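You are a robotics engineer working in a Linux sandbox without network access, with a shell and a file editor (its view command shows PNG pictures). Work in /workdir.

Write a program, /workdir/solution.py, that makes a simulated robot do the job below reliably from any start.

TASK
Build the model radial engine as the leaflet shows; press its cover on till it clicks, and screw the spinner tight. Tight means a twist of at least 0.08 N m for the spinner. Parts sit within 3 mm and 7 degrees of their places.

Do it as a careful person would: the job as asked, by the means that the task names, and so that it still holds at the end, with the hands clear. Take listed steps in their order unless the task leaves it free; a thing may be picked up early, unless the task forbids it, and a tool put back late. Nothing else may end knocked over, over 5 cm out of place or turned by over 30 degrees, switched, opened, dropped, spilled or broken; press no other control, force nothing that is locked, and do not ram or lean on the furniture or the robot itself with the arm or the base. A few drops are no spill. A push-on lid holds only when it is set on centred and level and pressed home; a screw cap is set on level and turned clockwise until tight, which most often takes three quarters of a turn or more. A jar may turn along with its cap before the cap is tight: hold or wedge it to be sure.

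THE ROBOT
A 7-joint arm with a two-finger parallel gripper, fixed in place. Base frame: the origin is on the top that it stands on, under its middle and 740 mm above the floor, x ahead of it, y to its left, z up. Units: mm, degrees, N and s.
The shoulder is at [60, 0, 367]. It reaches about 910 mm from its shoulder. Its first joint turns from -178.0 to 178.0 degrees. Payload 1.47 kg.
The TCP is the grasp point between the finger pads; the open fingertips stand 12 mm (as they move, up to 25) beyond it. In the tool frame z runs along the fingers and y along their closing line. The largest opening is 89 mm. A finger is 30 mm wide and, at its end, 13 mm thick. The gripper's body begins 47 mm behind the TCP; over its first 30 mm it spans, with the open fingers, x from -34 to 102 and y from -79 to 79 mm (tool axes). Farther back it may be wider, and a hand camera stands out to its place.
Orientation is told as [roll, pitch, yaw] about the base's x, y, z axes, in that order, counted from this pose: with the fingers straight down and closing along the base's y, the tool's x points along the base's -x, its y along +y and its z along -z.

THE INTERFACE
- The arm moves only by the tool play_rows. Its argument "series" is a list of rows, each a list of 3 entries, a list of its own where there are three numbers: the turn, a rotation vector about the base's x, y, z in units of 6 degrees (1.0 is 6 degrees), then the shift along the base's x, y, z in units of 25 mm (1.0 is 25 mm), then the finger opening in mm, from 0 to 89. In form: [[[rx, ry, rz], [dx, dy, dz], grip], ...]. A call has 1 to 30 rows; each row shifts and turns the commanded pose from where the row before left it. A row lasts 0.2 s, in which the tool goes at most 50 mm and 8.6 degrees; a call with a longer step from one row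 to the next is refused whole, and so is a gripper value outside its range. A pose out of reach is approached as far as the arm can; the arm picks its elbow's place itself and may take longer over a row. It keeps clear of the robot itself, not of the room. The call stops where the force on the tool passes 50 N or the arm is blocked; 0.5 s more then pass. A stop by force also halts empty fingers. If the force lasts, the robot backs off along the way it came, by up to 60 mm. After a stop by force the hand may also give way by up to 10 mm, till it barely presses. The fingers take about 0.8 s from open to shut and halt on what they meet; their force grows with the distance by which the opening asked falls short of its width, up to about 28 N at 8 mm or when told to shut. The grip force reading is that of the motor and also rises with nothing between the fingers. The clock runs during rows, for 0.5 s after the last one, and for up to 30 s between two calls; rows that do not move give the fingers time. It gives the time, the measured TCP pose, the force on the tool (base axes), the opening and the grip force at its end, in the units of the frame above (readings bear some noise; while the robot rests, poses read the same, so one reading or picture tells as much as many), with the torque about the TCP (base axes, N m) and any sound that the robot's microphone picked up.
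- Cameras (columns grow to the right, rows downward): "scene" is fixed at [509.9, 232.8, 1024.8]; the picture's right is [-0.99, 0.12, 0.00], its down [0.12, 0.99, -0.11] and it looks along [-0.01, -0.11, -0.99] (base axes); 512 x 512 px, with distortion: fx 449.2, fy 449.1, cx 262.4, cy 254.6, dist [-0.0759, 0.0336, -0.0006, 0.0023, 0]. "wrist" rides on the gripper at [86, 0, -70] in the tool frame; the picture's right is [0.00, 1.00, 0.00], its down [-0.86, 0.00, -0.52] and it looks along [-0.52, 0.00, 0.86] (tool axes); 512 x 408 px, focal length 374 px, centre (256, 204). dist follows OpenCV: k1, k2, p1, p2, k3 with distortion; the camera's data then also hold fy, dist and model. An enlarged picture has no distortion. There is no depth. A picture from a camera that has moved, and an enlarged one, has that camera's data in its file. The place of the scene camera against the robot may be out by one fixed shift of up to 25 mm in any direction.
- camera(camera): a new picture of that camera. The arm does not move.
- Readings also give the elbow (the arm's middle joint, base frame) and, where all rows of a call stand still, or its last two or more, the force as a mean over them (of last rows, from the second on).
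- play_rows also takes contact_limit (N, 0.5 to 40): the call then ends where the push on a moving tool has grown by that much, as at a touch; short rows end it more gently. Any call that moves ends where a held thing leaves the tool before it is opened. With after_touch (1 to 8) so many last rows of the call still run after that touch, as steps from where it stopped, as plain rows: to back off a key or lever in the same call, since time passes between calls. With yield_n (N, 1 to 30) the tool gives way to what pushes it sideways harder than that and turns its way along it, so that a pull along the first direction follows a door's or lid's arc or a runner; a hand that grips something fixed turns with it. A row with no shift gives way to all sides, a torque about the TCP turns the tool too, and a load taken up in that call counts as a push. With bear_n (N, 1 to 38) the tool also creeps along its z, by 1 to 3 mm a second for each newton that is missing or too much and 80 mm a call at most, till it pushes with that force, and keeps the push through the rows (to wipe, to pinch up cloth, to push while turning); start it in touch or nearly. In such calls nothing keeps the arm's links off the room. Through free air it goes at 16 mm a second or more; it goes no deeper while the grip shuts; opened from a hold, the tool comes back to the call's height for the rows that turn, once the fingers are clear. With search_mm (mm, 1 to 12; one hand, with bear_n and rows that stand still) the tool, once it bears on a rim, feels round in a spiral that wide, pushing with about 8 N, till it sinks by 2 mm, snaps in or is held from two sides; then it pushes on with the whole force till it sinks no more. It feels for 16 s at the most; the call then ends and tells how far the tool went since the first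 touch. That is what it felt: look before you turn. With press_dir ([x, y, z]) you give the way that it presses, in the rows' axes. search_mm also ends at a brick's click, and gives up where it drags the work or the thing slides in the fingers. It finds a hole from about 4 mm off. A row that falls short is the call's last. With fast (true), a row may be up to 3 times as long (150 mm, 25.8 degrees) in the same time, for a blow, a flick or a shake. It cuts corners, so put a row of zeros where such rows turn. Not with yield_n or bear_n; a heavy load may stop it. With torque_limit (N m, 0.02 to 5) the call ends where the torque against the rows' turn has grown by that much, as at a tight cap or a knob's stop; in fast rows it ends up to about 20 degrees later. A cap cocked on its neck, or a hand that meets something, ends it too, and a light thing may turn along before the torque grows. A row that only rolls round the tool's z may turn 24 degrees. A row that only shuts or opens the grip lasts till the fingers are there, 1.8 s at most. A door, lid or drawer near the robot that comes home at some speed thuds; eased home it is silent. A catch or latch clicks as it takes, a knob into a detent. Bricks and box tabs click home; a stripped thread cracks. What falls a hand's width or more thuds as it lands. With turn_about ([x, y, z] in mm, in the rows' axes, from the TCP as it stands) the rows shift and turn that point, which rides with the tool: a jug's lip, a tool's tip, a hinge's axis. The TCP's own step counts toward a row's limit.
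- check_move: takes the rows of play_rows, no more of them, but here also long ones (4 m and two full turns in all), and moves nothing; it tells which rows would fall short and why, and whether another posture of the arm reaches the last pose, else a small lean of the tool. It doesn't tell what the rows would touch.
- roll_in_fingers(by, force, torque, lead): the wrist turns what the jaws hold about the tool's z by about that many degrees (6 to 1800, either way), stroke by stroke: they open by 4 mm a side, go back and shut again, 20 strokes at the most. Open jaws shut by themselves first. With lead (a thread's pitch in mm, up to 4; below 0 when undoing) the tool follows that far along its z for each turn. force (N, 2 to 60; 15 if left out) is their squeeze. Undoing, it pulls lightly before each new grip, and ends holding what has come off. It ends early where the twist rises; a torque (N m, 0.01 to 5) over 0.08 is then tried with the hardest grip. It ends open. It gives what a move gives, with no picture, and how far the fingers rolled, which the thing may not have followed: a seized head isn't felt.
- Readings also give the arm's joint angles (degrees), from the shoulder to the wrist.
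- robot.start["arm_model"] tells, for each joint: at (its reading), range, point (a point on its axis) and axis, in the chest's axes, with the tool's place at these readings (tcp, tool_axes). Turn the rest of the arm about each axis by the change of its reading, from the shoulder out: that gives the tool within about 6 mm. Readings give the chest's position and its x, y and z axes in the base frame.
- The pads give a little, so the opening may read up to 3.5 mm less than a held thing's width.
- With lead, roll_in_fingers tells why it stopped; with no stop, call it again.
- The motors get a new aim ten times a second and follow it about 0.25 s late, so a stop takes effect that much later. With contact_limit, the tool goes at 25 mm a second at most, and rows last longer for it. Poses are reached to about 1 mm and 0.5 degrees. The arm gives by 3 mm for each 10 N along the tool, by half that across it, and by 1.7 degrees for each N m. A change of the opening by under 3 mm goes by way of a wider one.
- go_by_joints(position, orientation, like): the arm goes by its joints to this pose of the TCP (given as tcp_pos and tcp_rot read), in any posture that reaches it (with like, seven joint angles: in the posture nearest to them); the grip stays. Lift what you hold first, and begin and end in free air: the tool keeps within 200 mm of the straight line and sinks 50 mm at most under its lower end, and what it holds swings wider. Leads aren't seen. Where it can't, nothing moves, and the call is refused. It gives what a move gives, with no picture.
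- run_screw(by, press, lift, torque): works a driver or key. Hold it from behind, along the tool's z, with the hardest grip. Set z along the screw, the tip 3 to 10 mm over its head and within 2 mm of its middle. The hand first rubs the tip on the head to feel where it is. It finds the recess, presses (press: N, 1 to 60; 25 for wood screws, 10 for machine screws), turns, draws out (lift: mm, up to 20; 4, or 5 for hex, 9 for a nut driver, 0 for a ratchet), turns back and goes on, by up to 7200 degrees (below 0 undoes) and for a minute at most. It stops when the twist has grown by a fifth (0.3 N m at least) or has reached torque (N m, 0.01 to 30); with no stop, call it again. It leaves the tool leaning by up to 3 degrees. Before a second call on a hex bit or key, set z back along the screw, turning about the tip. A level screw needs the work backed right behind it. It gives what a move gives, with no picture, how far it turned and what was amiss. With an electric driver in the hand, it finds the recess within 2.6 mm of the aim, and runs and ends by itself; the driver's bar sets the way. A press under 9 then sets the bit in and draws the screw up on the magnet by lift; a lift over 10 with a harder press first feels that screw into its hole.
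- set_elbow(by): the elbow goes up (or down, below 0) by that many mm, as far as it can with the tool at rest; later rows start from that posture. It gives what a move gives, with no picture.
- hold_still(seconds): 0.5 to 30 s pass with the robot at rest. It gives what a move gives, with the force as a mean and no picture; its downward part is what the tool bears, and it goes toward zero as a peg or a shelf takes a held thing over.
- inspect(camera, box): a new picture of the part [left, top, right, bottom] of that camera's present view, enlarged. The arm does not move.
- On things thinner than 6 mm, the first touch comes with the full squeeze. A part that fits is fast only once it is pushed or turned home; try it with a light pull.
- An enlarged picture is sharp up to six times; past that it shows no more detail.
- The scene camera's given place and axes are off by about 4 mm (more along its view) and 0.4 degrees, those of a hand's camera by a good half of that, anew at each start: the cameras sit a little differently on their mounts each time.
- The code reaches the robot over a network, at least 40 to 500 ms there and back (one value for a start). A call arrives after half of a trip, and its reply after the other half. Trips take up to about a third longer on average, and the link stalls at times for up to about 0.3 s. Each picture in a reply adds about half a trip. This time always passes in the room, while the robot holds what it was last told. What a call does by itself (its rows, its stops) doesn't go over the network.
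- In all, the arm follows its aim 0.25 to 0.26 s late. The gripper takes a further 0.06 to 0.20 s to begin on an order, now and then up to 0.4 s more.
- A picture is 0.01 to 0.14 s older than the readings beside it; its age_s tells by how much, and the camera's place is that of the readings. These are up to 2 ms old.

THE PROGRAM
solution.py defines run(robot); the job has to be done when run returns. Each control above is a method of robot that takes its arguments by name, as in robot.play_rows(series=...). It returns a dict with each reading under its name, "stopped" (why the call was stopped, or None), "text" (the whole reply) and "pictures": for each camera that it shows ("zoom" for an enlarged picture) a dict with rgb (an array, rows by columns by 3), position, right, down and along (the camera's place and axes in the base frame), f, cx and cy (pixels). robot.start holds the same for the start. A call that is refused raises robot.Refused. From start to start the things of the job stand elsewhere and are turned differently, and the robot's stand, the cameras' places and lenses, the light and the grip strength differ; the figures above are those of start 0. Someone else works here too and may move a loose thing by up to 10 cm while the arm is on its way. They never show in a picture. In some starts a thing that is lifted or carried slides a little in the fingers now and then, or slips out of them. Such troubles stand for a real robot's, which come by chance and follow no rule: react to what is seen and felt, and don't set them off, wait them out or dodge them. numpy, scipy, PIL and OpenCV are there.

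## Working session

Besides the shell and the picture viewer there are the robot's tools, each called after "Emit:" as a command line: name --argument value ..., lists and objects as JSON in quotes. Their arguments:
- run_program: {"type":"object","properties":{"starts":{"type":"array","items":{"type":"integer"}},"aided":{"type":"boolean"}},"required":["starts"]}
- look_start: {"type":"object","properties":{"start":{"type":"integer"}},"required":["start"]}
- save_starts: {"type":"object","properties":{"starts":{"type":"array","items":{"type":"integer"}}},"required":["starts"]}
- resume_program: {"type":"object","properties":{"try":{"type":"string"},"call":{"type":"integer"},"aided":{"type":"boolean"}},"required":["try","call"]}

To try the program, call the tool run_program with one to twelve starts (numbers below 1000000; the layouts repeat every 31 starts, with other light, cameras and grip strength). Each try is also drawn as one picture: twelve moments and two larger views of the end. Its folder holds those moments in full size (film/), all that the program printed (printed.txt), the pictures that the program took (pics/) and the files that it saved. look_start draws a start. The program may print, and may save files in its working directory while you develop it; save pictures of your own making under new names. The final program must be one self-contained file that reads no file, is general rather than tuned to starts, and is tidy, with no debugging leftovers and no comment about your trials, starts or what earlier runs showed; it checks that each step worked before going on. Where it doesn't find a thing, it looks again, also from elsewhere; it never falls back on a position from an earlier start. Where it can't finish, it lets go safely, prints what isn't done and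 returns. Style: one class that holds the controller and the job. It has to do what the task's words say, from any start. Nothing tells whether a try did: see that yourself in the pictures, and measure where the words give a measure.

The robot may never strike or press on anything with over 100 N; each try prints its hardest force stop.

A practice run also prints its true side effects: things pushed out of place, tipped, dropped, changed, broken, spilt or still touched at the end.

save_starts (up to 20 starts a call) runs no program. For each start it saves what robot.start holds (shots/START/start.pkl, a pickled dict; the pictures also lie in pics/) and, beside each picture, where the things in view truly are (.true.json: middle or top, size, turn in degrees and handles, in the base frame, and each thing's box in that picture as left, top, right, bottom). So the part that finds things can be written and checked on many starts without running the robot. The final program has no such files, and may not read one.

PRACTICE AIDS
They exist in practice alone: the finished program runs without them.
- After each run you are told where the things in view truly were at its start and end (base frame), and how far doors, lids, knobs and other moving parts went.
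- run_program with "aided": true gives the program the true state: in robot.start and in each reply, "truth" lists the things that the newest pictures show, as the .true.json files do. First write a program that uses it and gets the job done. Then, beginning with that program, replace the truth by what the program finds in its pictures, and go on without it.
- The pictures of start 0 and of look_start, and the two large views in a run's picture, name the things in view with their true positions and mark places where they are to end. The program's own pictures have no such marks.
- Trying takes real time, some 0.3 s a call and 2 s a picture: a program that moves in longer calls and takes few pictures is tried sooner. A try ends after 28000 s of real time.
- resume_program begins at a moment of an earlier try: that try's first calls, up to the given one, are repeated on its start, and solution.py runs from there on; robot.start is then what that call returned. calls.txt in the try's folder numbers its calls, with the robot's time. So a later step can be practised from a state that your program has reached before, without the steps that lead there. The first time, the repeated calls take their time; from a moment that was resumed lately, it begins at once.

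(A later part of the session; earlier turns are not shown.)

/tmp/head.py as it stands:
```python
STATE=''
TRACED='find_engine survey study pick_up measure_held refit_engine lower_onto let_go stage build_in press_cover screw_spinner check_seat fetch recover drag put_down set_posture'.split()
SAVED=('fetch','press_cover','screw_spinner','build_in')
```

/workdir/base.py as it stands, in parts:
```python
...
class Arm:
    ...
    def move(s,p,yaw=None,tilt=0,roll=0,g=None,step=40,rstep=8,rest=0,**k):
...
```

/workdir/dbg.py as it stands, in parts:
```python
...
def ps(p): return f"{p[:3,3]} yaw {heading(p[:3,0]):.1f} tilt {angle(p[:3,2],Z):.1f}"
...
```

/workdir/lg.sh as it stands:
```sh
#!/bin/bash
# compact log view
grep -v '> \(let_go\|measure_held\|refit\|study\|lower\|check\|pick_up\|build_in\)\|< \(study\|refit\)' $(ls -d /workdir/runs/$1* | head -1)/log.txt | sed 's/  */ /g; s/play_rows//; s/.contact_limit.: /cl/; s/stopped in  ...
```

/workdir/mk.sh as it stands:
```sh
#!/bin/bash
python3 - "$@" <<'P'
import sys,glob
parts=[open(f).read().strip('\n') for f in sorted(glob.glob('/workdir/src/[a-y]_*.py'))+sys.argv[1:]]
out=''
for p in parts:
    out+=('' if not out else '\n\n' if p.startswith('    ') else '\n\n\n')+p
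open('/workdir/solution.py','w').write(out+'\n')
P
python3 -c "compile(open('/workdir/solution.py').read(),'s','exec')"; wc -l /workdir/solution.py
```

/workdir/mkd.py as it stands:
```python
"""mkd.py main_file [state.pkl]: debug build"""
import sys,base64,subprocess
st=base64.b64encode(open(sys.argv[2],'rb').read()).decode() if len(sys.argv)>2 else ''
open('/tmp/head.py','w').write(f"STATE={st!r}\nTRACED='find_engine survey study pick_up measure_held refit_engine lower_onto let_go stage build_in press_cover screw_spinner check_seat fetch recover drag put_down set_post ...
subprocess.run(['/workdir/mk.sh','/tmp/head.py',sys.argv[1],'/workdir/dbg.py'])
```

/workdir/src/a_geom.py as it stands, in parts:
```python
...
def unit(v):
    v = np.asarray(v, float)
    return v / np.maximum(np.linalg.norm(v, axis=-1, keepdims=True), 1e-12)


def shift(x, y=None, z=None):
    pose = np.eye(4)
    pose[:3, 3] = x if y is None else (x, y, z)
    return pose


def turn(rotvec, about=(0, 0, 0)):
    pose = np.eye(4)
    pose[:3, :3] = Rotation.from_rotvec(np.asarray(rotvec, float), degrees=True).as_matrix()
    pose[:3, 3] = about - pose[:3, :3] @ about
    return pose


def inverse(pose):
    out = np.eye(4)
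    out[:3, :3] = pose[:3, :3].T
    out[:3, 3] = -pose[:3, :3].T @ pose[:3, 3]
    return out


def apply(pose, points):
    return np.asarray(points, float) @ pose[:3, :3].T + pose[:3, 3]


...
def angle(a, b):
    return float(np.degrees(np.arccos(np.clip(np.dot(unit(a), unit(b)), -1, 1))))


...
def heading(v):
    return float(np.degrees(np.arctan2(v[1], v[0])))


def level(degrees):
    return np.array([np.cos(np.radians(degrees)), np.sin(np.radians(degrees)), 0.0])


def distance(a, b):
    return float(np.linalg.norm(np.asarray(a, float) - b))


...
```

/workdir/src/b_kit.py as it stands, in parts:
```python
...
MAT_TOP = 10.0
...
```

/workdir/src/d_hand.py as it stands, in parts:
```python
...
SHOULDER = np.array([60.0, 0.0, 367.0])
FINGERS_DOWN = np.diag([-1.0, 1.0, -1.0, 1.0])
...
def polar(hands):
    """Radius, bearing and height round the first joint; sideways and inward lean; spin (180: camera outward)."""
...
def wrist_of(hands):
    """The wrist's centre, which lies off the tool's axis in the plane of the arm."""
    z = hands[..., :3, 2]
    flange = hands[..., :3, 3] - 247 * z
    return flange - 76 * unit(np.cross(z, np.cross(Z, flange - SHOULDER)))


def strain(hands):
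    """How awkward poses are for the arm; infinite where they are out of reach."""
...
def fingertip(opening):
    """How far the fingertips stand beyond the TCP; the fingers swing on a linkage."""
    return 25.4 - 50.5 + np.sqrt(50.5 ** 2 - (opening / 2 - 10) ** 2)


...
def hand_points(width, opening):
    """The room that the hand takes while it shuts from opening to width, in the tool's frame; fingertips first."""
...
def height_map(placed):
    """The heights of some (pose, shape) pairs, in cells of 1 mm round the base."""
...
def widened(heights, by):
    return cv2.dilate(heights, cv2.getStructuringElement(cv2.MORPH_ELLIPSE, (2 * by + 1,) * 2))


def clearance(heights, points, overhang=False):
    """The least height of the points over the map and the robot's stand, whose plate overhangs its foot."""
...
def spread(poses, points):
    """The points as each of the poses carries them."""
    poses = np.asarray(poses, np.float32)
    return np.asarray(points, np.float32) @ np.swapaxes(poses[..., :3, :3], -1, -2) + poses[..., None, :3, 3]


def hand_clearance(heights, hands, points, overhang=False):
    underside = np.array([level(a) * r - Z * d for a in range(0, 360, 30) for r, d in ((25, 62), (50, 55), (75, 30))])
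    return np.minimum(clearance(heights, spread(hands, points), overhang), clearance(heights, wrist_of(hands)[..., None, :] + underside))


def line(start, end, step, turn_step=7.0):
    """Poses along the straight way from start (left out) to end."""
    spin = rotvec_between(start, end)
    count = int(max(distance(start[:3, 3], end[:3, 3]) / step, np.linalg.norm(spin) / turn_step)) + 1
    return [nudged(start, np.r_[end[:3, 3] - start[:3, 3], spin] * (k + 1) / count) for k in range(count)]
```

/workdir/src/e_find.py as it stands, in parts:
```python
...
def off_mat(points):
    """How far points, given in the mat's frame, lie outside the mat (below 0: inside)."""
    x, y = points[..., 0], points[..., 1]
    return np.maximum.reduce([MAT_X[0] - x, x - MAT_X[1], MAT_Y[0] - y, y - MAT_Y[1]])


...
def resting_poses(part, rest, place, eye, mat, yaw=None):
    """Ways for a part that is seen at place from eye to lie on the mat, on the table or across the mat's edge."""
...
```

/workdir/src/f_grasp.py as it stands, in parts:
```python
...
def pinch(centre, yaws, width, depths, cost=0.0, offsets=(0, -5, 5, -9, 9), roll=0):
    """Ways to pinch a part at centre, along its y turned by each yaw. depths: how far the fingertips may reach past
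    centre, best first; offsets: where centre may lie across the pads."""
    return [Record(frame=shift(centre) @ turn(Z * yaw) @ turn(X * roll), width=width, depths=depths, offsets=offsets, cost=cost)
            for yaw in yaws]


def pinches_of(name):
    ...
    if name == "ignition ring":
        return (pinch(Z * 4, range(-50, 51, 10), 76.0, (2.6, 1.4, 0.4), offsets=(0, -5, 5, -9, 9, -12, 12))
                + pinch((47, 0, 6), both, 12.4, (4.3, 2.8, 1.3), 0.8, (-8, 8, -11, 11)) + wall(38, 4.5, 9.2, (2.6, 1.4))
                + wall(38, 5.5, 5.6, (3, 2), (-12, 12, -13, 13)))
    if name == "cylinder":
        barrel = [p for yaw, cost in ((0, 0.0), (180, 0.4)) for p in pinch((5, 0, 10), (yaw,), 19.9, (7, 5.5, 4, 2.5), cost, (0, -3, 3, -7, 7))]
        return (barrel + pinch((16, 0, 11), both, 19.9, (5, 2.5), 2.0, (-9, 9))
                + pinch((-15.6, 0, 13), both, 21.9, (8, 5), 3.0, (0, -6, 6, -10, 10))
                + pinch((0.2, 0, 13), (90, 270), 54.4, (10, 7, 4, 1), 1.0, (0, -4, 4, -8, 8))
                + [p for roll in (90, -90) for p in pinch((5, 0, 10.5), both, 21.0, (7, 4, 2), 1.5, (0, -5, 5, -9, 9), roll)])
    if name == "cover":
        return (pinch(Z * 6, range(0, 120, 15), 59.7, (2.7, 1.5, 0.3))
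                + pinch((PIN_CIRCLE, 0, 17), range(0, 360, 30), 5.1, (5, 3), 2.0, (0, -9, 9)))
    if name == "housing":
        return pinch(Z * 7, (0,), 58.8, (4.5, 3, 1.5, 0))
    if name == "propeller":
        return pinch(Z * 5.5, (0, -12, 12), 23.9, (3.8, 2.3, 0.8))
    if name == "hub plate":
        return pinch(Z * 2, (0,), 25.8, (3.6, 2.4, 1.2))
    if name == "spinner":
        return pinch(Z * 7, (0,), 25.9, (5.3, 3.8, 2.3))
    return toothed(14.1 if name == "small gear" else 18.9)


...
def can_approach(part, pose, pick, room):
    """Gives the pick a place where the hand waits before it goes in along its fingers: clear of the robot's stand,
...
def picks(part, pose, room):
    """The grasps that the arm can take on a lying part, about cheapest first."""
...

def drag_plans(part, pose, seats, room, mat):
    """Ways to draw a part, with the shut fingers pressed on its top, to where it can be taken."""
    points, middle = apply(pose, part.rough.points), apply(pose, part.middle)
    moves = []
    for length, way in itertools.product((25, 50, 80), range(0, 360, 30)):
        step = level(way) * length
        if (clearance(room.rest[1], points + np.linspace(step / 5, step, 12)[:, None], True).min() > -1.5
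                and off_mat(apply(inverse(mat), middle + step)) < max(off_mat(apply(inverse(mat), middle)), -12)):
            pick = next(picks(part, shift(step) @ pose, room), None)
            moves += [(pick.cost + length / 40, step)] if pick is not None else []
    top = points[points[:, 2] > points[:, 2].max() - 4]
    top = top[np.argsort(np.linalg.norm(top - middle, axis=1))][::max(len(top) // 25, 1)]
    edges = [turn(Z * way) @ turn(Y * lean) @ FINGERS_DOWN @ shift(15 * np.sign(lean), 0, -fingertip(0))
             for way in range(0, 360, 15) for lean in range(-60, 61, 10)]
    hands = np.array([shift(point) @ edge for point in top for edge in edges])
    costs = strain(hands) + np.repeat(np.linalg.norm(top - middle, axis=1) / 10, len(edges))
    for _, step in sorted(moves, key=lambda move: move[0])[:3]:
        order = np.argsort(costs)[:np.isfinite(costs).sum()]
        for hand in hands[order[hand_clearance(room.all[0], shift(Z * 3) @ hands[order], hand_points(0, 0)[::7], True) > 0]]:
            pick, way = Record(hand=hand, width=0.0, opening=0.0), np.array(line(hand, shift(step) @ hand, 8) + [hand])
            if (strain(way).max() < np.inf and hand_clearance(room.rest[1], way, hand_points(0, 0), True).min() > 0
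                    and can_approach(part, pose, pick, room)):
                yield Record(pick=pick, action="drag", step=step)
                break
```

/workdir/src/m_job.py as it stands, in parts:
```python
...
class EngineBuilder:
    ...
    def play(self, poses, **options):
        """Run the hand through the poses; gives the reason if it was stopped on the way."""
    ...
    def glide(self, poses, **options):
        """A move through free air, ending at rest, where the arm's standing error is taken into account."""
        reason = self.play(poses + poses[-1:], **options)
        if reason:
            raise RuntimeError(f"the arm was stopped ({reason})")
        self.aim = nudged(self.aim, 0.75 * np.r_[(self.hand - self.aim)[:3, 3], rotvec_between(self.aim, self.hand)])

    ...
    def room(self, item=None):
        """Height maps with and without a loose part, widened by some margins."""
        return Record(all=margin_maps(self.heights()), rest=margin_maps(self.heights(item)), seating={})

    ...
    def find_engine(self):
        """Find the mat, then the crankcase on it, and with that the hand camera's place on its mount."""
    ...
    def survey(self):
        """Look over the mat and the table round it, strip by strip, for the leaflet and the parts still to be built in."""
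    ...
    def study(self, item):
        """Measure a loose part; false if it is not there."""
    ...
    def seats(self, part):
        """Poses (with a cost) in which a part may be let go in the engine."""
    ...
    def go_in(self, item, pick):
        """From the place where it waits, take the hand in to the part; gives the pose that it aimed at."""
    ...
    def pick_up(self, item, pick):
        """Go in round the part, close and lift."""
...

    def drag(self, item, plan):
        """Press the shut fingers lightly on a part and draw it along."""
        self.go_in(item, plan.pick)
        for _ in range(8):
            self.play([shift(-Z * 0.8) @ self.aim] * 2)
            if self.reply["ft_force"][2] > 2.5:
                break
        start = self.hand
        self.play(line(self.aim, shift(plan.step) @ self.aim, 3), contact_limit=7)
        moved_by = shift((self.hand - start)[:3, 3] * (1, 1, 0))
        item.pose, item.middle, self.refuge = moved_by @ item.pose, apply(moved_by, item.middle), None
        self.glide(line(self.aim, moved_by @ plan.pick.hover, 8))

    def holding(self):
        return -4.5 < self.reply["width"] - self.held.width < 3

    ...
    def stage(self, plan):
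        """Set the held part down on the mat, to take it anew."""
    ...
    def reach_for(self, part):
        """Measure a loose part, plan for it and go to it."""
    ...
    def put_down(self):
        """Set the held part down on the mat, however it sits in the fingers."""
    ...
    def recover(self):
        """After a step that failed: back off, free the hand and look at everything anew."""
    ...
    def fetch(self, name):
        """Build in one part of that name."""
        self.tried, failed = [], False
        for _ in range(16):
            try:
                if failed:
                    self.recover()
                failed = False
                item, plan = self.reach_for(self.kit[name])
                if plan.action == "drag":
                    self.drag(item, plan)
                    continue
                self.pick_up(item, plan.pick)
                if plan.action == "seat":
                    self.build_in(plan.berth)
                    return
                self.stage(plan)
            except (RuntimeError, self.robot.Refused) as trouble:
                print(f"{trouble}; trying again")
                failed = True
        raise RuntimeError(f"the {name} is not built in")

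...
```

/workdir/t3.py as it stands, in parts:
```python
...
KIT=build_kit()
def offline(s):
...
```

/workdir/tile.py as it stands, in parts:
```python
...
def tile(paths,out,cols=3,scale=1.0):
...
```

View /tmp/a.png

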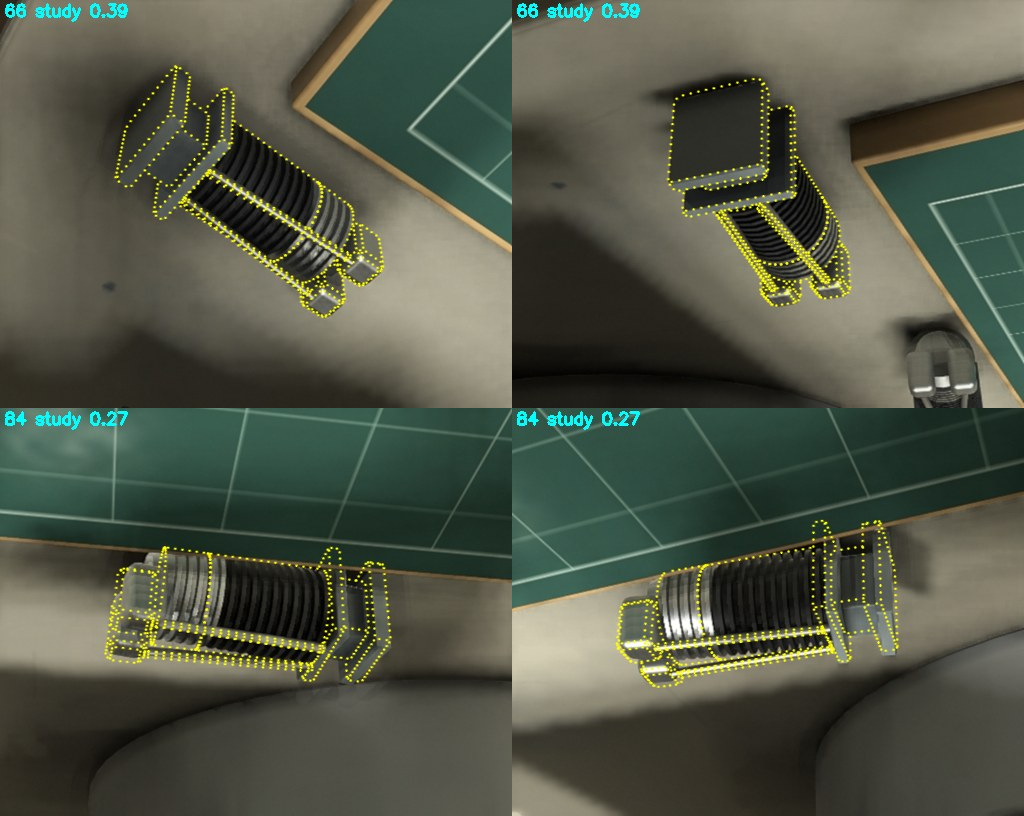

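```bash
cd /workdir && cat > t10.py <<'E'
from t3 import *
def setup():
    j=offline(38); j.engine=j.mat=shift(469.25,69.83,10)@turn(Z*-89.8); return j
def diag(j,item):
    part=item.part; room=j.room(item)
    g=part.grasps; hands=(item.pose@part.turns[:,None]@g.poses).reshape(-1,4,4); W=np.tile(g.widths,len(part.turns))
    ok=(hands[:,2,2]<-0.3)&(abs(hands[:,2,1])<0.6); st=strain(hands)
    for w in np.unique(W):
        m=np.nonzero(ok&(W==w))[0]
        if not len(m): continue
        pts=hand_points(round(w),round(w+3.5)); S=spread(hands[m],pts)
        x,y,z=np.moveaxis(S,-1,0); c=np.clip(x+1000.5,0,1999).astype(int); r=np.clip(y+1000.5,0,1999).astype(int)
        a=(z-room.rest[0][r,c]).min(1)
        d=np.maximum.reduce([x-150,y-220,60-z,z-100,-120-y]).min(1); ped=np.where(z<60,np.hypot(x,y),999).min(1)
        stretch=np.linalg.norm(wrist_of(hands[m])-SHOULDER,axis=-1)
        good=np.nonzero((a>0.0)&(d>3))[0]; print('  w',w,'free',len(good))
        for k in good[np.argsort(st[m][good]-0.01*d[good])][:6]: print('     map',a[k].round(1),'plate',d[k].round(1),'ped',ped[k].round(),'strain',st[m][k].round(1),'stretch',stretch[k].round(),polar(hands[m[k]]).round(),'tcp',g.poses[m[k]%len(g.widths)][:3,3].round(1))
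    P=list(picks(part,item.pose,room)); print('  picks',len(P),[can_approach(part,item.pose,p,room) for p in P[:10]])
    return room,P
if __name__=='__main__':
    j=setup()
    for near,pose in (((150,199),shift(149.21,198.49,0.04)@turn(Z*-93.8)),((154,75),shift(153.25,75.38,0.5)@turn(Z*85.9)),((154,75),shift(154,76,0)@turn(Z*78))):
        item=min(j.loose,key=lambda e:distance(e.pose[:2,3],near)); print('was',ps(item.pose)); item.pose=pose; item.middle=apply(pose,item.part.middle); diag(j,item)
E
python3 t10.py
```

```text
was [149.62 198.94  -0.26] yaw -93.50 tilt 0.00
  w 19.9 free 0
  w 21.9 free 11
     map 3.1 plate 4.4 ped 232.0 strain 1.2 stretch 349.0 [240.  68.  33. -13.  38. 198.] tcp [-24.1   0.   32.5]
     map 0.8 plate 4.4 ped 230.0 strain 1.2 stretch 348.0 [239.  68.  30. -13.  38. 199.] tcp [-22.2   0.   30.2]
     map 0.8 plate 4.4 ped 230.0 strain inf stretch 348.0 [239.  68.  30. -13.  38.  19.] tcp [-22.2   0.   30.2]
     map 1.0 plate 13.1 ped 234.0 strain inf stretch 440.0 [244.  68.  27. -19.  57.  18.] tcp [-27.7   0.   26.9]
     map 1.2 plate 10.3 ped 232.0 strain inf stretch 437.0 [242.  68.  30. -19.  57.  18.] tcp [-25.7   0.   30.4]
     map 3.1 plate 4.4 ped 232.0 strain inf stretch 349.0 [240.  68.  33. -13.  38.  18.] tcp [-24.1   0.   32.5]
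  w 54.4 free 39
     map 2.6 plate 7.1 ped 208.0 strain 2.1 stretch 244.0 [223.  62.  30.  27.  12. 114.] tcp [ 0.2 14.2 29.5]
     map 0.0 plate 6.8 ped 207.0 strain 2.1 stretch 244.0 [222.  63.  27.  28.  12. 113.] tcp [ 0.2 12.7 26.9]
     map 4.6 plate 3.6 ped 206.0 strain 2.1 stretch 241.0 [221.  63.  32.  28.  12. 113.] tcp [ 0.2 10.7 31.5]
     map 2.0 plate 3.3 ped 205.0 strain 2.2 stretch 241.0 [221.  64.  29.  28.  12. 113.] tcp [ 0.2  9.2 28.9]
     map 2.6 plate 7.1 ped 208.0 strain 3.2 stretch 244.0 [223.  62.  30.  27.  12. 294.] tcp [ 0.2 14.2 29.5]
     map 0.0 plate 6.8 ped 207.0 strain 3.2 stretch 244.0 [222.  63.  27.  28.  12. 293.] tcp [ 0.2 12.7 26.9]
  picks 10 [False, False, True, False, True, True, True, True, True, True]
was [154.6   74.83   0.  ] yaw 79.97 tilt 0.00
  w 19.9 free 0
  w 21.9 free 0
  w 54.4 free 31
     map 2.5 plate 9.3 ped 139.0 strain 2.2 stretch 232.0 [128.  36.  32.  26.  31. 140.] tcp [  0.2 -10.7  31.9]
     map 3.3 plate 8.3 ped 138.0 strain 2.2 stretch 231.0 [127.  36.  30.  26.  30. 140.] tcp [ 0.2 -8.8 29.7]
     map 1.0 plate 8.0 ped 136.0 strain 2.3 stretch 231.0 [125.  37.  28.  26.  30. 139.] tcp [ 0.2 -6.8 27.4]
     map 8.2 plate 6.3 ped 137.0 strain 2.3 stretch 228.0 [126.  37.  35.  26.  30. 139.] tcp [ 0.2 -7.6 34.5]
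     map 5.9 plate 5.7 ped 135.0 strain 2.3 stretch 228.0 [124.  37.  33.  26.  30. 139.] tcp [ 0.2 -5.7 32.2]
     map 4.9 plate 4.0 ped 138.0 strain 2.3 stretch 186.0 [125.  37.  34.  20.  23. 139.] tcp [ 0.2 -7.2 33.5]
  picks 1 [True]
was [153.25  75.38   0.5 ] yaw 85.90 tilt 0.00
  w 19.9 free 0
  w 21.9 free 0
  w 54.4 free 5
     map 0.2 plate 7.0 ped 130.0 strain inf stretch 266.0 [124.  37.  27.  38.  33. 311.] tcp [ 0.2 -4.3 27.1]
     map 2.1 plate 6.3 ped 132.0 strain inf stretch 267.0 [125.  37.  29.  38.  33. 311.] tcp [ 0.2 -6.6 29. ]
     map 0.4 plate 11.6 ped 134.0 strain inf stretch 313.0 [127.  36.  28.  44.  40. 312.] tcp [ 0.2 -9.3 27.6]
     map 0.8 plate 7.6 ped 134.0 strain inf stretch 268.0 [127.  36.  31.  37.  34. 312.] tcp [ 0.2 -8.9 30.9]
     map 0.8 plate 8.3 ped 136.0 strain inf stretch 269.0 [128.  35.  33.  37.  34. 313.] tcp [  0.2 -11.2  32.9]
  picks 0 []
```

```bash
cd /workdir && ./lg.sh 028_start72 220 | tail -22; cat > t11.py <<'E'
"""Monte Carlo: parts near the stand"""
from t3 import *
import collections
rng=np.random.default_rng(int(sys.argv[1])); names=sys.argv[3:] or list(KIT)
j=offline(38); j.loose=[]
def lie(part,place,rest,mat):
    P=resting_poses(part,rest,place,place+Z*1000,mat); yaw=rng.uniform(0,360); best=None
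    for k in rng.permutation(len(P))[:1]: pass
    out=unit([off_mat(apply(inverse(mat),place)+d)-off_mat(apply(inverse(mat),place)-d) for d in (8*X,8*Y)]+[0])@mat[:3,:3].T
    for tilt in np.arange(0,part.tilt+1,2):
        pose=shift(place)@turn(np.cross(Z,out)*tilt)@turn(Z*yaw)@rest@shift(-part.middle)
        pts=apply(inverse(mat)@pose,part.model.points); s=np.max(np.where(off_mat(pts)<0,0,-10)-pts[:,2]); pose=shift(Z*s)@pose
        h=apply(pose,part.middle)[2]
        if best is None or h<best[0]-0.05: best=(h,pose)
    return best[1]
for name in names:
    part=KIT[name]; C=collections.Counter(); bad=[]; t=time.time()
    j.built=[Record(part=KIT['cover'],pose=shift(Z*56))] if 'gear' in name else []
    n=0
    while n<int(sys.argv[2]):
        j.engine=j.mat=shift(rng.uniform(465,480),70,10)@turn(Z*(-90+rng.uniform(-3,3)))
        place=np.array([rng.uniform(148,190),rng.uniform(-100,210),15]); pose=lie(part,place,part.rests[0] if rng.random()<0.8 else part.rests[-1],j.mat)
        if np.linalg.norm(apply(pose,part.model.points)[:,:2],axis=1).min()<140: continue
        n+=1; item=Record(part=part,pose=pose); j.loose=[item]; A=(part,pose,j.seats(part),j.room(item),j.mat)
        for f in (plans_for,skewed_plans,drag_plans):
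            if next(f(*A),None): C[f.__name__[:4]]+=1; break
        else: C['none']+=1; bad.append(f'{pose[0,3]:.0f},{pose[1,3]:.0f},{pose[2,3]:.0f} y{heading(pose[:3,0]):.0f} t{angle(pose[:3,2],Z):.0f} off{off_mat(apply(inverse(j.mat),pose[:3,3])):.0f}')
    print(name,dict(C),round(time.time()-t),bad[:6],flush=True)
E
(python3 t11.py 1 30 cylinder propeller "exhaust ring" "ignition ring" cover > /tmp/o1 &  python3 t11.py 1 20 "small gear" "large gear" housing spinner > /tmp/o2; wait); cat /tmp/o1 /tmp/o2
```

```text
[0 0.0] > find_engine
[1 0.0] > set_posture 
[4 11.8] go_by_joints 0 | p [428.6, 147.5, 340.2] F [0.6, 0.0, -0.1] w 88.7 
[18 27.6] [470.23 170.11 10.] yaw -89.9 tilt 0.0 [0.68 0.97 3.32 -0.24 -0.2 0.18]
[18 27.6] > survey
[30 39.2] exhau 758,-23 t7 m59; ignit 794,166 t8 m59; prope 174,68 t1 m65; housi 639,315 t15 m70; spinn 257,170 t2 m81; cover 559,32 t1 m64; cylin 401,256 t3 m33; cylin 290,96 t1 m39; cylin 474,285 t3 m39; cylin 183,256 
[36 69.0] locate propeller [174.36 67.9 9.89] yaw 89.6 tilt 0.6 m 0.66 off [0.19 0.23 0.34] sunk 0.16 green 0.0
[36 69.0] NOTE no more plans_for propeller [174.36 67.9 9.89] yaw 89.6 tilt 0.6 t0.1
[36 69.0] NOTE no more skewed_plans propeller [174.36 67.9 9.89] yaw 89.6 tilt 0.6 t0.2
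[36 69.0] plan propeller DRAG [69.28 -40. 0.] [135. 29. 47. 9. 39. 166.]
[38 74.3] > drag propeller 
[39 74.3] fit go_in 1 d [-0.37 0.11 0.09] [-0.06 0.48 -0.01] m 0.50
[39 74.3] fit go_in 3 d [0.08 0.08 0.24] [-0.04 0.29 0.03] m 0.60
[42 79.8]  2 {} | p [180.3, 65.3, 49.1] F [0.3, -0.4, 8.4] w 0.1 
[43 80.8]  27 {cl7} | STOP2 p [180.6, 65.3, 49.1] F [0.1, 1.6, 7.8] w 0.1 
[50 88.2] locate propeller [174.65 66.78 10.1] yaw 89.5 tilt 0.6 m 0.66 off [-0.01 -1.11 0.21] sunk -0.06 green 0.0
cylinder {'skew': 6, 'plan': 20, 'none': 4} 45 ['141,-33,11 y-98 t90 off29', '165,45,4 y-112 t26 off11', '167,62,10 y-109 t32 off0', '150,146,0 y70 t0 off18']
propeller {'skew': 9, 'none': 12, 'plan': 7, 'drag': 2} 30 ['174,162,9 y103 t8 off4', '166,56,10 y102 t8 off2', '169,-90,10 y65 t8 off3', '150,199,4 y124 t8 off21', '149,141,5 y-19 t6 off27', '173,50,9 y81 t8 off6']
exhaust ring {'plan': 29, 'drag': 1} 35 []
ignition ring {'plan': 30} 56 []
cover {'plan': 28, 'skew': 2} 28 []
small gear {'plan': 19, 'none': 1} 52 ['162,-36,7 y6 t90 off12']
large gear {'plan': 18, 'drag': 1, 'skew': 1} 121 []
housing {'plan': 20} 15 []
spinner {'skew': 2, 'plan': 15, 'none': 2, 'drag': 1} 16 ['139,-45,13 y-31 t90 off39', '165,2,10 y167 t38 off0']
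```

```bash
cd /workdir && python3 - <<'E'
import re
p='src/f_grasp.py'; s=open(p).read()
s=s.replace("""                + pinch((0.2, 0, 13), (90, 270), 54.4, (10, 7, 4, 1), 1.0, (0, -4, 4, -8, 8))
""","""                + pinch((0.2, 0, 13), (90, 270), 54.4, (10, 7, 4, 1), 1.0, (0, -4, 4, -8, 8))
                + [p for y in (-6, 6) for p in pinch((0.2, y, 15), (90, 270), 54.4, (6, 3), 2.5, (-9, 9, -11.5, 11.5))]
""")
s=s.replace("""    points, middle = apply(pose, part.rough.points), apply(pose, part.middle)
    moves = []
    for length, way in itertools.product((25, 50, 80), range(0, 360, 30)):
        step = level(way) * length
        if (clearance(room.rest[1], points + np.linspace(step / 5, step, 12)[:, None], True).min() > -1.5
                and off_mat(apply(inverse(mat), middle + step)) < max(off_mat(apply(inverse(mat), middle)), -12)):
            pick = next(picks(part, shift(step) @ pose, room), None)
""","""    points, middle = apply(pose, part.rough.points), apply(pose, part.middle)
    climbs = off_mat(apply(inverse(mat), points)).min() < -2
    sliding = np.maximum(points, (-np.inf, -np.inf, MAT_TOP * climbs))
    moves = []
    for length, way in itertools.product((25, 50, 80), range(0, 360, 30)):
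        step = level(way) * length
        if (clearance(room.rest[1], sliding + np.linspace(step / 5, step, 12)[:, None], True).min() > -1.5
                and off_mat(apply(inverse(mat), middle + step)) < max(off_mat(apply(inverse(mat), middle)) + 3, -12)):
            pick = next(picks(part, shift(step + Z * 3 * climbs) @ pose, room), None)
""")
open(p,'w').write(s)
E
(python3 t11.py 1 30 cylinder  > /tmp/o1 &  python3 t11.py 1 30 propeller spinner > /tmp/o2; wait); cat /tmp/o1 /tmp/o2
```

```text
cylinder {'plan': 21, 'none': 2, 'drag': 2, 'skew': 5} 53 ['141,-33,11 y-98 t90 off29', '167,62,10 y-109 t32 off0']
propeller {'drag': 12, 'skew': 8, 'none': 5, 'plan': 5} 67 ['156,53,3 y-59 t8 off25', '160,52,5 y-98 t8 off15', '155,184,0 y84 t0 off22', '162,73,4 y127 t8 off17', '155,57,4 y-70 t8 off17']
spinner {'plan': 25, 'none': 2, 'skew': 2, 'drag': 1} 46 ['163,206,0 y-145 t0 off15', '163,208,15 y-2 t101 off13']
```

```bash
cd /workdir && python3 - <<'E'
p='src/f_grasp.py'; s=open(p).read()
s=s.replace("return pinch(Z * 7, (0,), 25.9, (5.3, 3.8, 2.3))","return pinch(Z * 7, (0,), 25.9, (5.3, 3.8, 2.3, -1), offsets=(0, -5, 5, -9, 9, -12, 12))")
s=s.replace("hands = np.array([shift(point) @ edge for point in top for edge in edges])","hands = np.array([shift(point + 2.5 * Z) @ edge for point in top for edge in edges])")
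s=s.replace("""        for hand in hands[order[hand_clearance(room.all[0], shift(Z * 3) @ hands[order], hand_points(0, 0)[::7], True) > 0]]:
            pick, way = Record(hand=hand, width=0.0, opening=0.0), np.array(line(hand, shift(step) @ hand, 8) + [hand])
            if (strain(way).max() < np.inf and hand_clearance(room.rest[1], way, hand_points(0, 0), True).min() > 0
""","""        for hand in hands[order[hand_clearance(room.all[0], hands[order], hand_points(0, 0)[::7], True) > 0]]:
            pick, way = Record(hand=hand, width=0.0, opening=0.0), np.array(line(hand, shift(step) @ hand, 8) + [hand])
            if (strain(way).max() < np.inf and hand_clearance(room.rest[1], way, hand_points(0, 0), True).min() > 2
""")
open(p,'w').write(s)
p='src/m_job.py'; s=open(p).read()
a=s.index("        for _ in range(8):\n            self.play([shift(-Z * 0.8)"); b=s.index("        moved_by = shift((self.hand - start)")
s=s[:a]+"""        start = self.hand
        self.play([self.aim] * 5 + line(self.aim, shift(plan.step) @ self.aim, 3.5), bear_n=3, press_dir=[0, 0, -1])
        self.aim = self.hand
"""+s[b:]
open(p,'w').write(s)
E
cat > main2.py <<'E'
def main(j):
    j.find_engine(); j.survey(); j.tried=[]
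    for k in range(7):
        hard=[i for i in j.loose if i.pose[0,3]<182 and -130<i.pose[1,3]<230]
        if not hard: break
        i=hard[0]
        try:
            j.options=lambda part:((i,p) for p in (plans_for,skewed_plans,drag_plans))
            item,plan=j.reach_for(i.part)
            if plan.action=='drag': j.drag(item,plan); j.study(item); continue
            j.pick_up(item,plan.pick)
            if plan.action=='seat': j.put_down()
            else: j.stage(plan)
            j.study(j.loose[-1])
        except RuntimeError: j.recover()
E
python3 mkd.py main2.py
```

```text
1702 /workdir/solution.py
```

Emit:
run_program --starts '[69,72,64,100]'

```text
start 69: the program ran to its end; ended at 269 s after 115 calls; force stops 0; side effects: none; picture: runs/029_start69/film.png
truly, at the start (base frame, mm): exhaust ring middle [682.0, -31.0, 16.0], turned 179.0 degrees; finned cylinder middle [154.0, 76.0, 11.0], turned 78.0 degrees; finned cylinder middle [334.0, 112.0, 21.0], turned -180.0 degrees; finned cylinder middle [615.0, 158.0, 21.0], turned 91.0 degrees; finned cylinder middle [368.0, -33.0, 21.0], turned -117.0 degrees; finned cylinder middle [332.0, 186.0, 21.0], turned -168.0 degrees; finned cylinder middle [150.0, 198.0, 11.0], turned -94.0 degrees; finned cylinder middle [177.0, -24.0, 21.0], turned 157.0 degrees; ignition ring middle [454.0, 209.0, 15.0], turned -51.0 degrees; large gear middle [602.0, 235.0, 5.0], turned 174.0 degrees; small gear middle [698.0, -101.0, 15.0], turned -64.0 degrees; small gear middle [810.0, -74.0, 5.0], turned 37.0 degrees; small gear middle [584.0, 114.0, 15.0], turned -87.0 degrees; gear housing middle [670.0, 163.0, 22.0], turned 180.0 degrees; propeller middle [280.0, -87.0,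 16.0], turned 180.0 degrees; hub plate middle [476.0, -65.0, 19.0], turned 180.0 degrees
truly, at the end (base frame, mm): exhaust ring middle [682.0, -31.0, 16.0], turned 179.0 degrees; finned cylinder middle [238.0, 154.0, 21.0], turned 125.0 degrees; finned cylinder middle [334.0, 112.0, 21.0], turned -180.0 degrees; finned cylinder middle [615.0, 158.0, 21.0], turned 91.0 degrees; finned cylinder middle [368.0, -33.0, 21.0], turned -116.0 degrees; finned cylinder middle [332.0, 186.0, 21.0], turned -168.0 degrees; finned cylinder middle [598.0, 41.0, 21.0], turned 105.0 degrees; finned cylinder middle [559.0, -61.0, 21.0], turned 177.0 degrees; ignition ring middle [454.0, 209.0, 15.0], turned -51.0 degrees; large gear middle [602.0, 235.0, 5.0], turned 174.0 degrees; small gear middle [698.0, -101.0, 15.0], turned -64.0 degrees; small gear middle [810.0, -74.0, 5.0], turned 37.0 degrees; small gear middle [584.0, 114.0, 15.0], turned -86.0 degrees; gear housing middle [670.0, 163.0, 22.0], turned -180.0 degrees; propeller middle [280.0, -87.0, 16.0], turned -180.0 degrees; hub plate middle [476.0, -65.0, 19.0], turned -180.0 degrees
built 0 robot t 268.3 real 407 calls 115

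start 72: the program ran to its end; ended at 112 s after 49 calls; force stops 0; side effects: none; picture: runs/029_start72/film.png
truly, at the start (base frame, mm): exhaust ring middle [757.0, -23.0, 13.0], turned -93.0 degrees; finned cylinder middle [402.0, 256.0, 21.0], turned 16.0 degrees; finned cylinder middle [426.0, 9.0, 21.0], turned -112.0 degrees; finned cylinder middle [630.0, 44.0, 21.0], turned -114.0 degrees; finned cylinder middle [289.0, 96.0, 21.0], turned -157.0 degrees; finned cylinder middle [474.0, 284.0, 21.0], turned 31.0 degrees; finned cylinder middle [324.0, 8.0, 21.0], turned 16.0 degrees; ignition ring middle [795.0, 166.0, 13.0], turned -166.0 degrees; large gear middle [399.0, 313.0, 10.0], turned -22.0 degrees; small gear middle [452.0, 338.0, 5.0], turned -46.0 degrees; small gear middle [490.0, 89.0, 15.0], turned -95.0 degrees; small gear middle [351.0, 59.0, 15.0], turned -25.0 degrees; gear housing middle [639.0, 319.0, 18.0], turned -67.0 degrees; propeller middle [174.0, 68.0, 16.0], turned 89.0 degrees; hub plate middle [476.0, 35.0, 19.0], turned 180.0 degrees; crankcase cover middle [558.0, 33.0, 21.0], turned 180.0 degrees
truly, at the end (base frame, mm): exhaust ring middle [757.0, -23.0, 13.0], turned -93.0 degrees; finned cylinder middle [402.0, 256.0, 21.0], turned 16.0 degrees; finned cylinder middle [183.0, 256.0, 21.0], turned 147.0 degrees; finned cylinder middle [426.0, 9.0, 21.0], turned -112.0 degrees; finned cylinder middle [630.0, 44.0, 21.0], turned -114.0 degrees; finned cylinder middle [289.0, 96.0, 21.0], turned -157.0 degrees; finned cylinder middle [474.0, 284.0, 21.0], turned 31.0 degrees; finned cylinder middle [324.0, 8.0, 21.0], turned 16.0 degrees; ignition ring middle [795.0, 166.0, 13.0],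 turned -166.0 degrees; large gear middle [399.0, 313.0, 10.0], turned -22.0 degrees; small gear middle [452.0, 338.0, 5.0], turned -46.0 degrees; small gear middle [490.0, 89.0, 15.0], turned -94.0 degrees; small gear middle [351.0, 59.0, 15.0], turned -25.0 degrees; gear housing middle [639.0, 319.0, 18.0], turned -67.0 degrees; propeller middle [182.0, 62.0, 16.0], turned 89.0 degrees; hub plate middle [476.0, 35.0, 19.0], turned -180.0 degrees
built 0 robot t 111.6 real 193 calls 49

start 64: the program ran to its end; ended at 235 s after 100 calls; force stops 0; side effects: none; picture: runs/029_start64/film.png
truly, at the start (base frame, mm): exhaust ring middle [692.0, -53.0, 16.0], turned 180.0 degrees; finned cylinder middle [379.0, 3.0, 21.0], turned -67.0 degrees; finned cylinder middle [356.0, 126.0, 21.0], turned -55.0 degrees; finned cylinder middle [509.0, 188.0, 21.0], turned -65.0 degrees; finned cylinder middle [159.0, 122.0, 17.0], turned 163.0 degrees; finned cylinder middle [307.0, 223.0, 11.0], turned 19.0 degrees; finned cylinder middle [462.0, -146.0, 11.0], turned 8.0 degrees; ignition ring middle [794.0, 65.0, 12.0], turned -80.0 degrees; large gear middle [393.0, 188.0, 15.0], turned 86.0 degrees; small gear middle [670.0, 187.0, 15.0], turned 55.0 degrees; small gear middle [807.0, -27.0, 5.0], turned 170.0 degrees; small gear middle [620.0, 168.0, 15.0], turned -7.0 degrees; gear housing middle [761.0, 196.0, 19.0], turned -38.0 degrees; propeller middle [280.0, -87.0, 16.0], turned 180.0 degrees; hub plate middle [476.0, -65.0, 19.0], turned 180.0 degrees; crankcase cover middle [558.0, -67.0, 21.0], turned 180.0 degrees
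truly, at the end (base frame, mm): exhaust ring middle [692.0, -53.0, 16.0], turned -180.0 degrees; finned cylinder middle [379.0, 3.0, 21.0], turned -67.0 degrees; finned cylinder middle [230.0, -19.0, 21.0], turned 60.0 degrees; finned cylinder middle [356.0, 126.0, 21.0], turned -55.0 degrees; finned cylinder middle [509.0, 188.0, 21.0], turned -65.0 degrees; finned cylinder middle [264.0, 128.0, 21.0], turned -145.0 degrees; finned cylinder middle [307.0, 223.0, 11.0], turned 19.0 degrees; finned cylinder middle [462.0, -146.0, 11.0], turned 8.0 degrees; ignition ring middle [794.0, 65.0, 12.0], turned -80.0 degrees; large gear middle [393.0, 188.0, 15.0], turned 87.0 degrees; small gear middle [670.0, 187.0, 15.0], turned 55.0 degrees; small gear middle [807.0, -27.0, 5.0], turned 170.0 degrees; small gear middle [620.0, 168.0, 15.0], turned -6.0 degrees; gear housing middle [761.0, 196.0, 19.0], turned -38.0 degrees; propeller middle [280.0, -87.0, 16.0], turned -180.0 degrees; hub plate middle [476.0, -65.0, 19.0], turned -180.0 degrees
built 0 robot t 234.7 real 414 calls 100

start 100: the program ran to its end; ended at 220 s after 109 calls; force stops 0; side effects: none; picture: runs/029_start100/film.png
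truly, at the start (base frame, mm): exhaust ring middle [682.0, -31.0, 16.0], turned 179.0 degrees; finned cylinder middle [154.0, 76.0, 11.0], turned 78.0 degrees; finned cylinder middle [334.0, 112.0, 21.0], turned -180.0 degrees; finned cylinder middle [615.0, 158.0, 21.0], turned 91.0 degrees; finned cylinder middle [368.0, -33.0, 21.0], turned -117.0 degrees; finned cylinder middle [332.0, 186.0, 21.0], turned -168.0 degrees; finned cylinder middle [150.0, 198.0, 11.0], turned -94.0 degrees; finned cylinder middle [177.0, -24.0, 21.0], turned 157.0 degrees; ignition ring middle [454.0, 209.0, 15.0], turned -51.0 degrees; large gear middle [602.0, 235.0, 5.0], turned 174.0 degrees; small gear middle [698.0, -101.0, 15.0], turned -64.0 degrees; small gear middle [810.0, -74.0, 5.0], turned 37.0 degrees; small gear middle [584.0, 114.0, 15.0], turned -87.0 degrees; gear housing middle [670.0, 163.0, 22.0], turned 180.0 degrees; propeller middle [280.0, -87.0, 16.0], turned 180.0 degrees; hub plate middle [476.0, -65.0, 19.0], turned 180.0 degrees
truly, at the end (base frame, mm): exhaust ring middle [682.0, -31.0, 16.0], turned 179.0 degrees; finned cylinder middle [236.0, 160.0, 21.0], turned 124.0 degrees; finned cylinder middle [334.0, 112.0, 21.0], turned 180.0 degrees; finned cylinder middle [615.0, 158.0, 21.0], turned 91.0 degrees; finned cylinder middle [368.0, -33.0, 21.0], turned -117.0 degrees; finned cylinder middle [332.0, 186.0, 21.0], turned -168.0 degrees; finned cylinder middle [604.0, 41.0, 21.0], turned -91.0 degrees; finned cylinder middle [557.0, -61.0, 21.0], turned 180.0 degrees; ignition ring middle [454.0, 209.0, 15.0], turned -51.0 degrees; large gear middle [602.0, 235.0, 5.0], turned 174.0 degrees; small gear middle [698.0, -101.0, 15.0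], turned -64.0 degrees; small gear middle [810.0, -74.0, 5.0], turned 37.0 degrees; small gear middle [584.0, 114.0, 15.0], turned -87.0 degrees; gear housing middle [670.0, 163.0, 22.0], turned 180.0 degrees; propeller middle [280.0, -87.0, 16.0], turned 180.0 degrees; hub plate middle [476.0, -65.0, 19.0], turned 180.0 degrees
built 0 robot t 220.1 real 351 calls 109
```

```bash
cd /workdir && python3 an.py 029; ./lg.sh 029_start72 330 | tail -9; grep -h 'plan ' runs/029_start{69,100,64}/log.txt | cut -c1-170
```

```text
029_start100 stages 3 postures 1 Fmax 3.9 74 
     89 : NOTE no more plans_for cylinder [154.55 75.91 -0.08] yaw 78.7 tilt 0.8 t0.4
029_start64 stages 1 postures 2 Fmax 3.4 91 
     36 locate cylinder [157.09 26.98 3.83] yaw 114.4 tilt 26.9 m 0.09 off [-27.39 1.11 -7.47] sunk -0.1 gre
     36 locate cylinder [164.69 39.49 9.08] yaw 171.4 tilt 29.5 m 0.11 off [-20.25 14.07 -2.45] sunk -0.11 g
     54 locate cylinder [164.5 122.89 7.52] yaw 163.2 tilt 25.5 m 0.24 off [-0.26 -0.74 1.84] sunk -0.47 gre
     58 : pick_up ("the arm was stopped (stopped in row 7: the arm was blocked (arm near the robot's body))") w 27.1 [19
029_start69 stages 3 postures 3 Fmax 4.1 48 
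     95 : NOTE no more plans_for cylinder [153.94 75.16 0.53] yaw 78.3 tilt 1.2 t0.5
029_start72 stages 0 postures 1 Fmax 1.0 42 
     36 : NOTE no more plans_for propeller [174.3 67.9 9.71] yaw 89.5 tilt 0.6 t0.2
     36 : NOTE no more skewed_plans propeller [174.3 67.9 9.71] yaw 89.5 tilt 0.6 t0.5
     38 : > drag propeller 
     49 locate propeller [243.72 37.5 9.81] yaw 85.9 tilt 9.3 m 0.10 off [0.22 8.13 0.03] sunk 2.12 green 0.
     49 locate propeller [245.22 18.24 11.36] yaw 176.3 tilt 5.0 m 0.09 off [ 2.56 -11.44 1.63] sunk -0.31 g
[36 83.5] NOTE no more plans_for propeller [174.3 67.9 9.71] yaw 89.5 tilt 0.6 t0.2
[36 83.5] NOTE no more skewed_plans propeller [174.3 67.9 9.71] yaw 89.5 tilt 0.6 t0.5
[36 83.5] plan propeller DRAG [69.28 -40. 0.] [141. 30. 50. -0. 40. 180.]
[38 92.1] > drag propeller 
[39 92.1] fit go_in 1 d [-0.58 -0.24 0.13] [-0.13 0.81 0.17] m 0.50
[39 92.1] fit go_in 3 d [0.12 0.12 0.42] [0. 0.48 0.01] m 0.59
[42 102.9]  28 {'bear_n': 3, 'press_dir': [0, 0, -1]} | p [251.5, 32.2, 38.7] F [-0.6, -0.8, 0.2] w 0.1 
[49 111.6] locate propeller [243.72 37.5 9.81] yaw 85.9 tilt 9.3 m 0.10 off [0.22 8.13 0.03] sunk 2.12 green 0.85
[49 111.6] locate propeller [245.22 18.24 11.36] yaw 176.3 tilt 5.0 m 0.09 off [2.56 -11.44 1.63] sunk -0.31 green 0.63
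[  36   97.0]  plan plan cylinder stage cost 5.8 (1.8) w19.9 o11 [122. -12.  40.   8.  39. 169.] [499.  -7.  43.  -4.  31. 187.] tcp [-2.4  0.  29.7] t0.7
[  66  162.7]  plan plan cylinder stage cost 10.8 (6.7) w54.4 o11 [223.  62.  30.  37.  16. 294.] [530.   4.  43.   6. -30. 191.] tcp [ 0.2 13.7 29.4] t1.2
[  95  226.3]  plan skew cylinder stage cost 9.7 (4.1) w54.4 o8 [127.  36.  30.  23.  31. 144.] [238.  41.  42.  -2.  31. 184.] tcp [ 0.2 -8.8 29.7] t1.5
[  36   87.0]  plan plan cylinder stage cost 5.8 (1.8) w19.9 o11 [123. -11.  40.   8.  39. 168.] [500.  -7.  43.  -4.  31. 187.] tcp [-2.4  0.  29.7] t1.4
[  63  135.8]  plan plan cylinder stage cost 9.5 (5.7) w54.4 o11 [224.  62.  30.  27.  12. 114.] [553.   4.  43.   2.  21. 176.] tcp [ 0.2 14.2 29.5] t3.2
[  89  183.8]  plan skew cylinder stage cost 9.6 (4.0) w54.4 o8 [128.  36.  30.  23.  32. 144.] [242.  42.  42.  -2.  31. 183.] tcp [ 0.2 -8.8 29.7] t2.1
[  54  138.1]  plan plan cylinder stage cost 13.3 (8.0) w21.9 o6 [161.  44.  45.  29.   6. 127.] [264.  35.  48.   3.  41. 175.] tcp [-27.4   0.   30.7] t1.8
[  80  200.1]  plan plan cylinder stage cost 13.8 (7.8) w21.9 o11 [161.  44.  46.  39.  12. 129.] [256.  33.  55.   2.  42. 177.] tcp [-28.3   0.   31.9] t1.2
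```

```bash
cd /workdir && python3 - <<'E'
p='src/f_grasp.py'; s=open(p).read()
a=s.index("def drag_plans")
s=s[:a]+'''def pushes(part, pose, room, mat):
    """Level moves that would bring a part to where it can be taken, the best first."""
    points, middle = apply(pose, part.rough.points), apply(pose, part.middle)
    climbs = off_mat(apply(inverse(mat), points)).min() < -2
    sliding = np.maximum(points, (-np.inf, -np.inf, MAT_TOP * climbs))
    moves = []
    for length, way in itertools.product((30, 55, 80), range(0, 360, 30)):
        step = level(way) * length
        if (clearance(room.rest[1], sliding + np.linspace(step / 5, step, 12)[:, None], True).min() > -1.5
                and off_mat(apply(inverse(mat), middle + step)) < max(off_mat(apply(inverse(mat), middle)) + 3, -12)):
            pick = next(picks(part, shift(step + Z * 3 * climbs) @ pose, room), None)
            moves += [(pick.cost + length / 40, step)] if pick is not None else []
    return [step for _, step in sorted(moves, key=lambda move: move[0])]


def push_plans(part, pose, seats, room, mat):
    """Ways to push a part, with the shut fingers set down behind it, to where it can be taken."""
    fingers, middle = hand_points(0, 0), apply(pose, part.middle)
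    alone = widened(height_map([(pose, part.model)]), 1)
    for step in pushes(part, pose, room, mat)[:8]:
        hands = np.array([shift(*middle[:2], height) @ turn(Z * (heading(step) + way)) @ turn(Y * lean) @ FINGERS_DOWN
                          @ shift(15 * np.sign(lean), 0, -fingertip(0))
                          for height in (3, MAT_TOP + 2.5) for way in (0, 20, -20, 180, 160, 200) for lean in range(-60, 61, 10)])
        line_of_push = np.array([shift(-unit(step) * back) for back in np.arange(part.radius + 50, -8, -2)])
        for hand in hands[np.argsort(strain(hands))]:
            gaps = clearance(alone, spread(line_of_push @ hand, fingers[:400]))
            touch = np.argmax(gaps < 0.5)
            if touch < 1 or gaps[touch:touch + 5].min() > -3.5:
                continue
            pick = Record(hand=line_of_push[touch - 1] @ hand, width=0.0, opening=0.0)
            way = np.array(line(pick.hand, shift(step) @ pick.hand, 8) + [pick.hand])
            if (strain(way).max() < np.inf and hand_clearance(room.rest[1], way, fingers, True).min() > 1
                    and can_approach(part, pose, pick, Record(all=room.all, rest=room.all))):
                yield Record(pick=pick, action="push", step=step)
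                break
'''
open(p,'w').write(s)
p='src/m_job.py'; s=open(p).read()
a=s.index("    def drag(self"); b=s.index("    def holding(self)")
s=s[:a]+'''    def push(self, item, plan):
        """Set the shut fingers down behind a part and push it along."""
        start = self.go_in(item, plan.pick)
        self.play(line(self.aim, shift(plan.step) @ start, 4), contact_limit=4)
        moved_by = shift((self.hand - start)[:3, 3] * (1, 1, 0))
        item.pose, item.middle, self.refuge = moved_by @ item.pose, apply(moved_by, item.middle), None
        free = shift(-unit(plan.step) * 4) @ moved_by
        self.glide(line(self.aim, free @ start, 4) + line(free @ start, free @ plan.pick.hover, 8))

'''+s[b:]
s=s.replace("drag_plans","push_plans").replace('plan.action == "drag"','plan.action == "push"').replace("self.drag(item, plan)","self.push(item, plan)")
open(p,'w').write(s)
E
sed -i "s/drag_plans/push_plans/g; s/'drag'/'push'/g; s/j\.drag(/j.push(/; s/ drag / push /; s/> drag/> push/" dbg.py main2.py t3.py t11.py mkd.py an.py
cat > /tmp/p.py <<'E'
from t3 import *
j=offline(41); item=[i for i in j.loose if i.part.name=='propeller'][0]; print(ps(item.pose)); t=time.time()
for p in push_plans(item.part,item.pose,None,j.room(item),j.mat): print(p.step,polar(p.pick.hand).round(),p.pick.hand[:3,3],time.time()-t)
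E
PYTHONPATH=. python3 /tmp/p.py; (python3 t11.py 1 30 cylinder  > /tmp/o1 &  python3 t11.py 1 30 propeller spinner > /tmp/o2; wait); cat /tmp/o1 /tmp/o2
```

```text
cylinder {'plan': 21, 'none': 4, 'skew': 5} 73 ['141,-33,11 y-98 t90 off29', '165,45,4 y-112 t26 off11', '167,62,10 y-109 t32 off0', '150,146,0 y70 t0 off18']
propeller {'none': 17, 'skew': 8, 'plan': 5} 76 ['155,194,5 y152 t6 off14', '166,145,5 y76 t8 off12', '159,116,9 y123 t8 off9', '156,53,3 y-59 t8 off25', '168,-95,9 y19 t8 off4', '153,-99,8 y42 t8 off11']
spinner {'plan': 27, 'skew': 3} 37 []Traceback (most recent call last):
  File "/tmp/p.py", line 1, in <module>
    from t3 import *
  File "/workdir/t3.py", line 1, in <module>
    from dev import *
  File "/workdir/dev.py", line 1, in <module>
    import json,glob,pickle,numpy as np,cv2,time
ModuleNotFoundError: No module named 'cv2'
```

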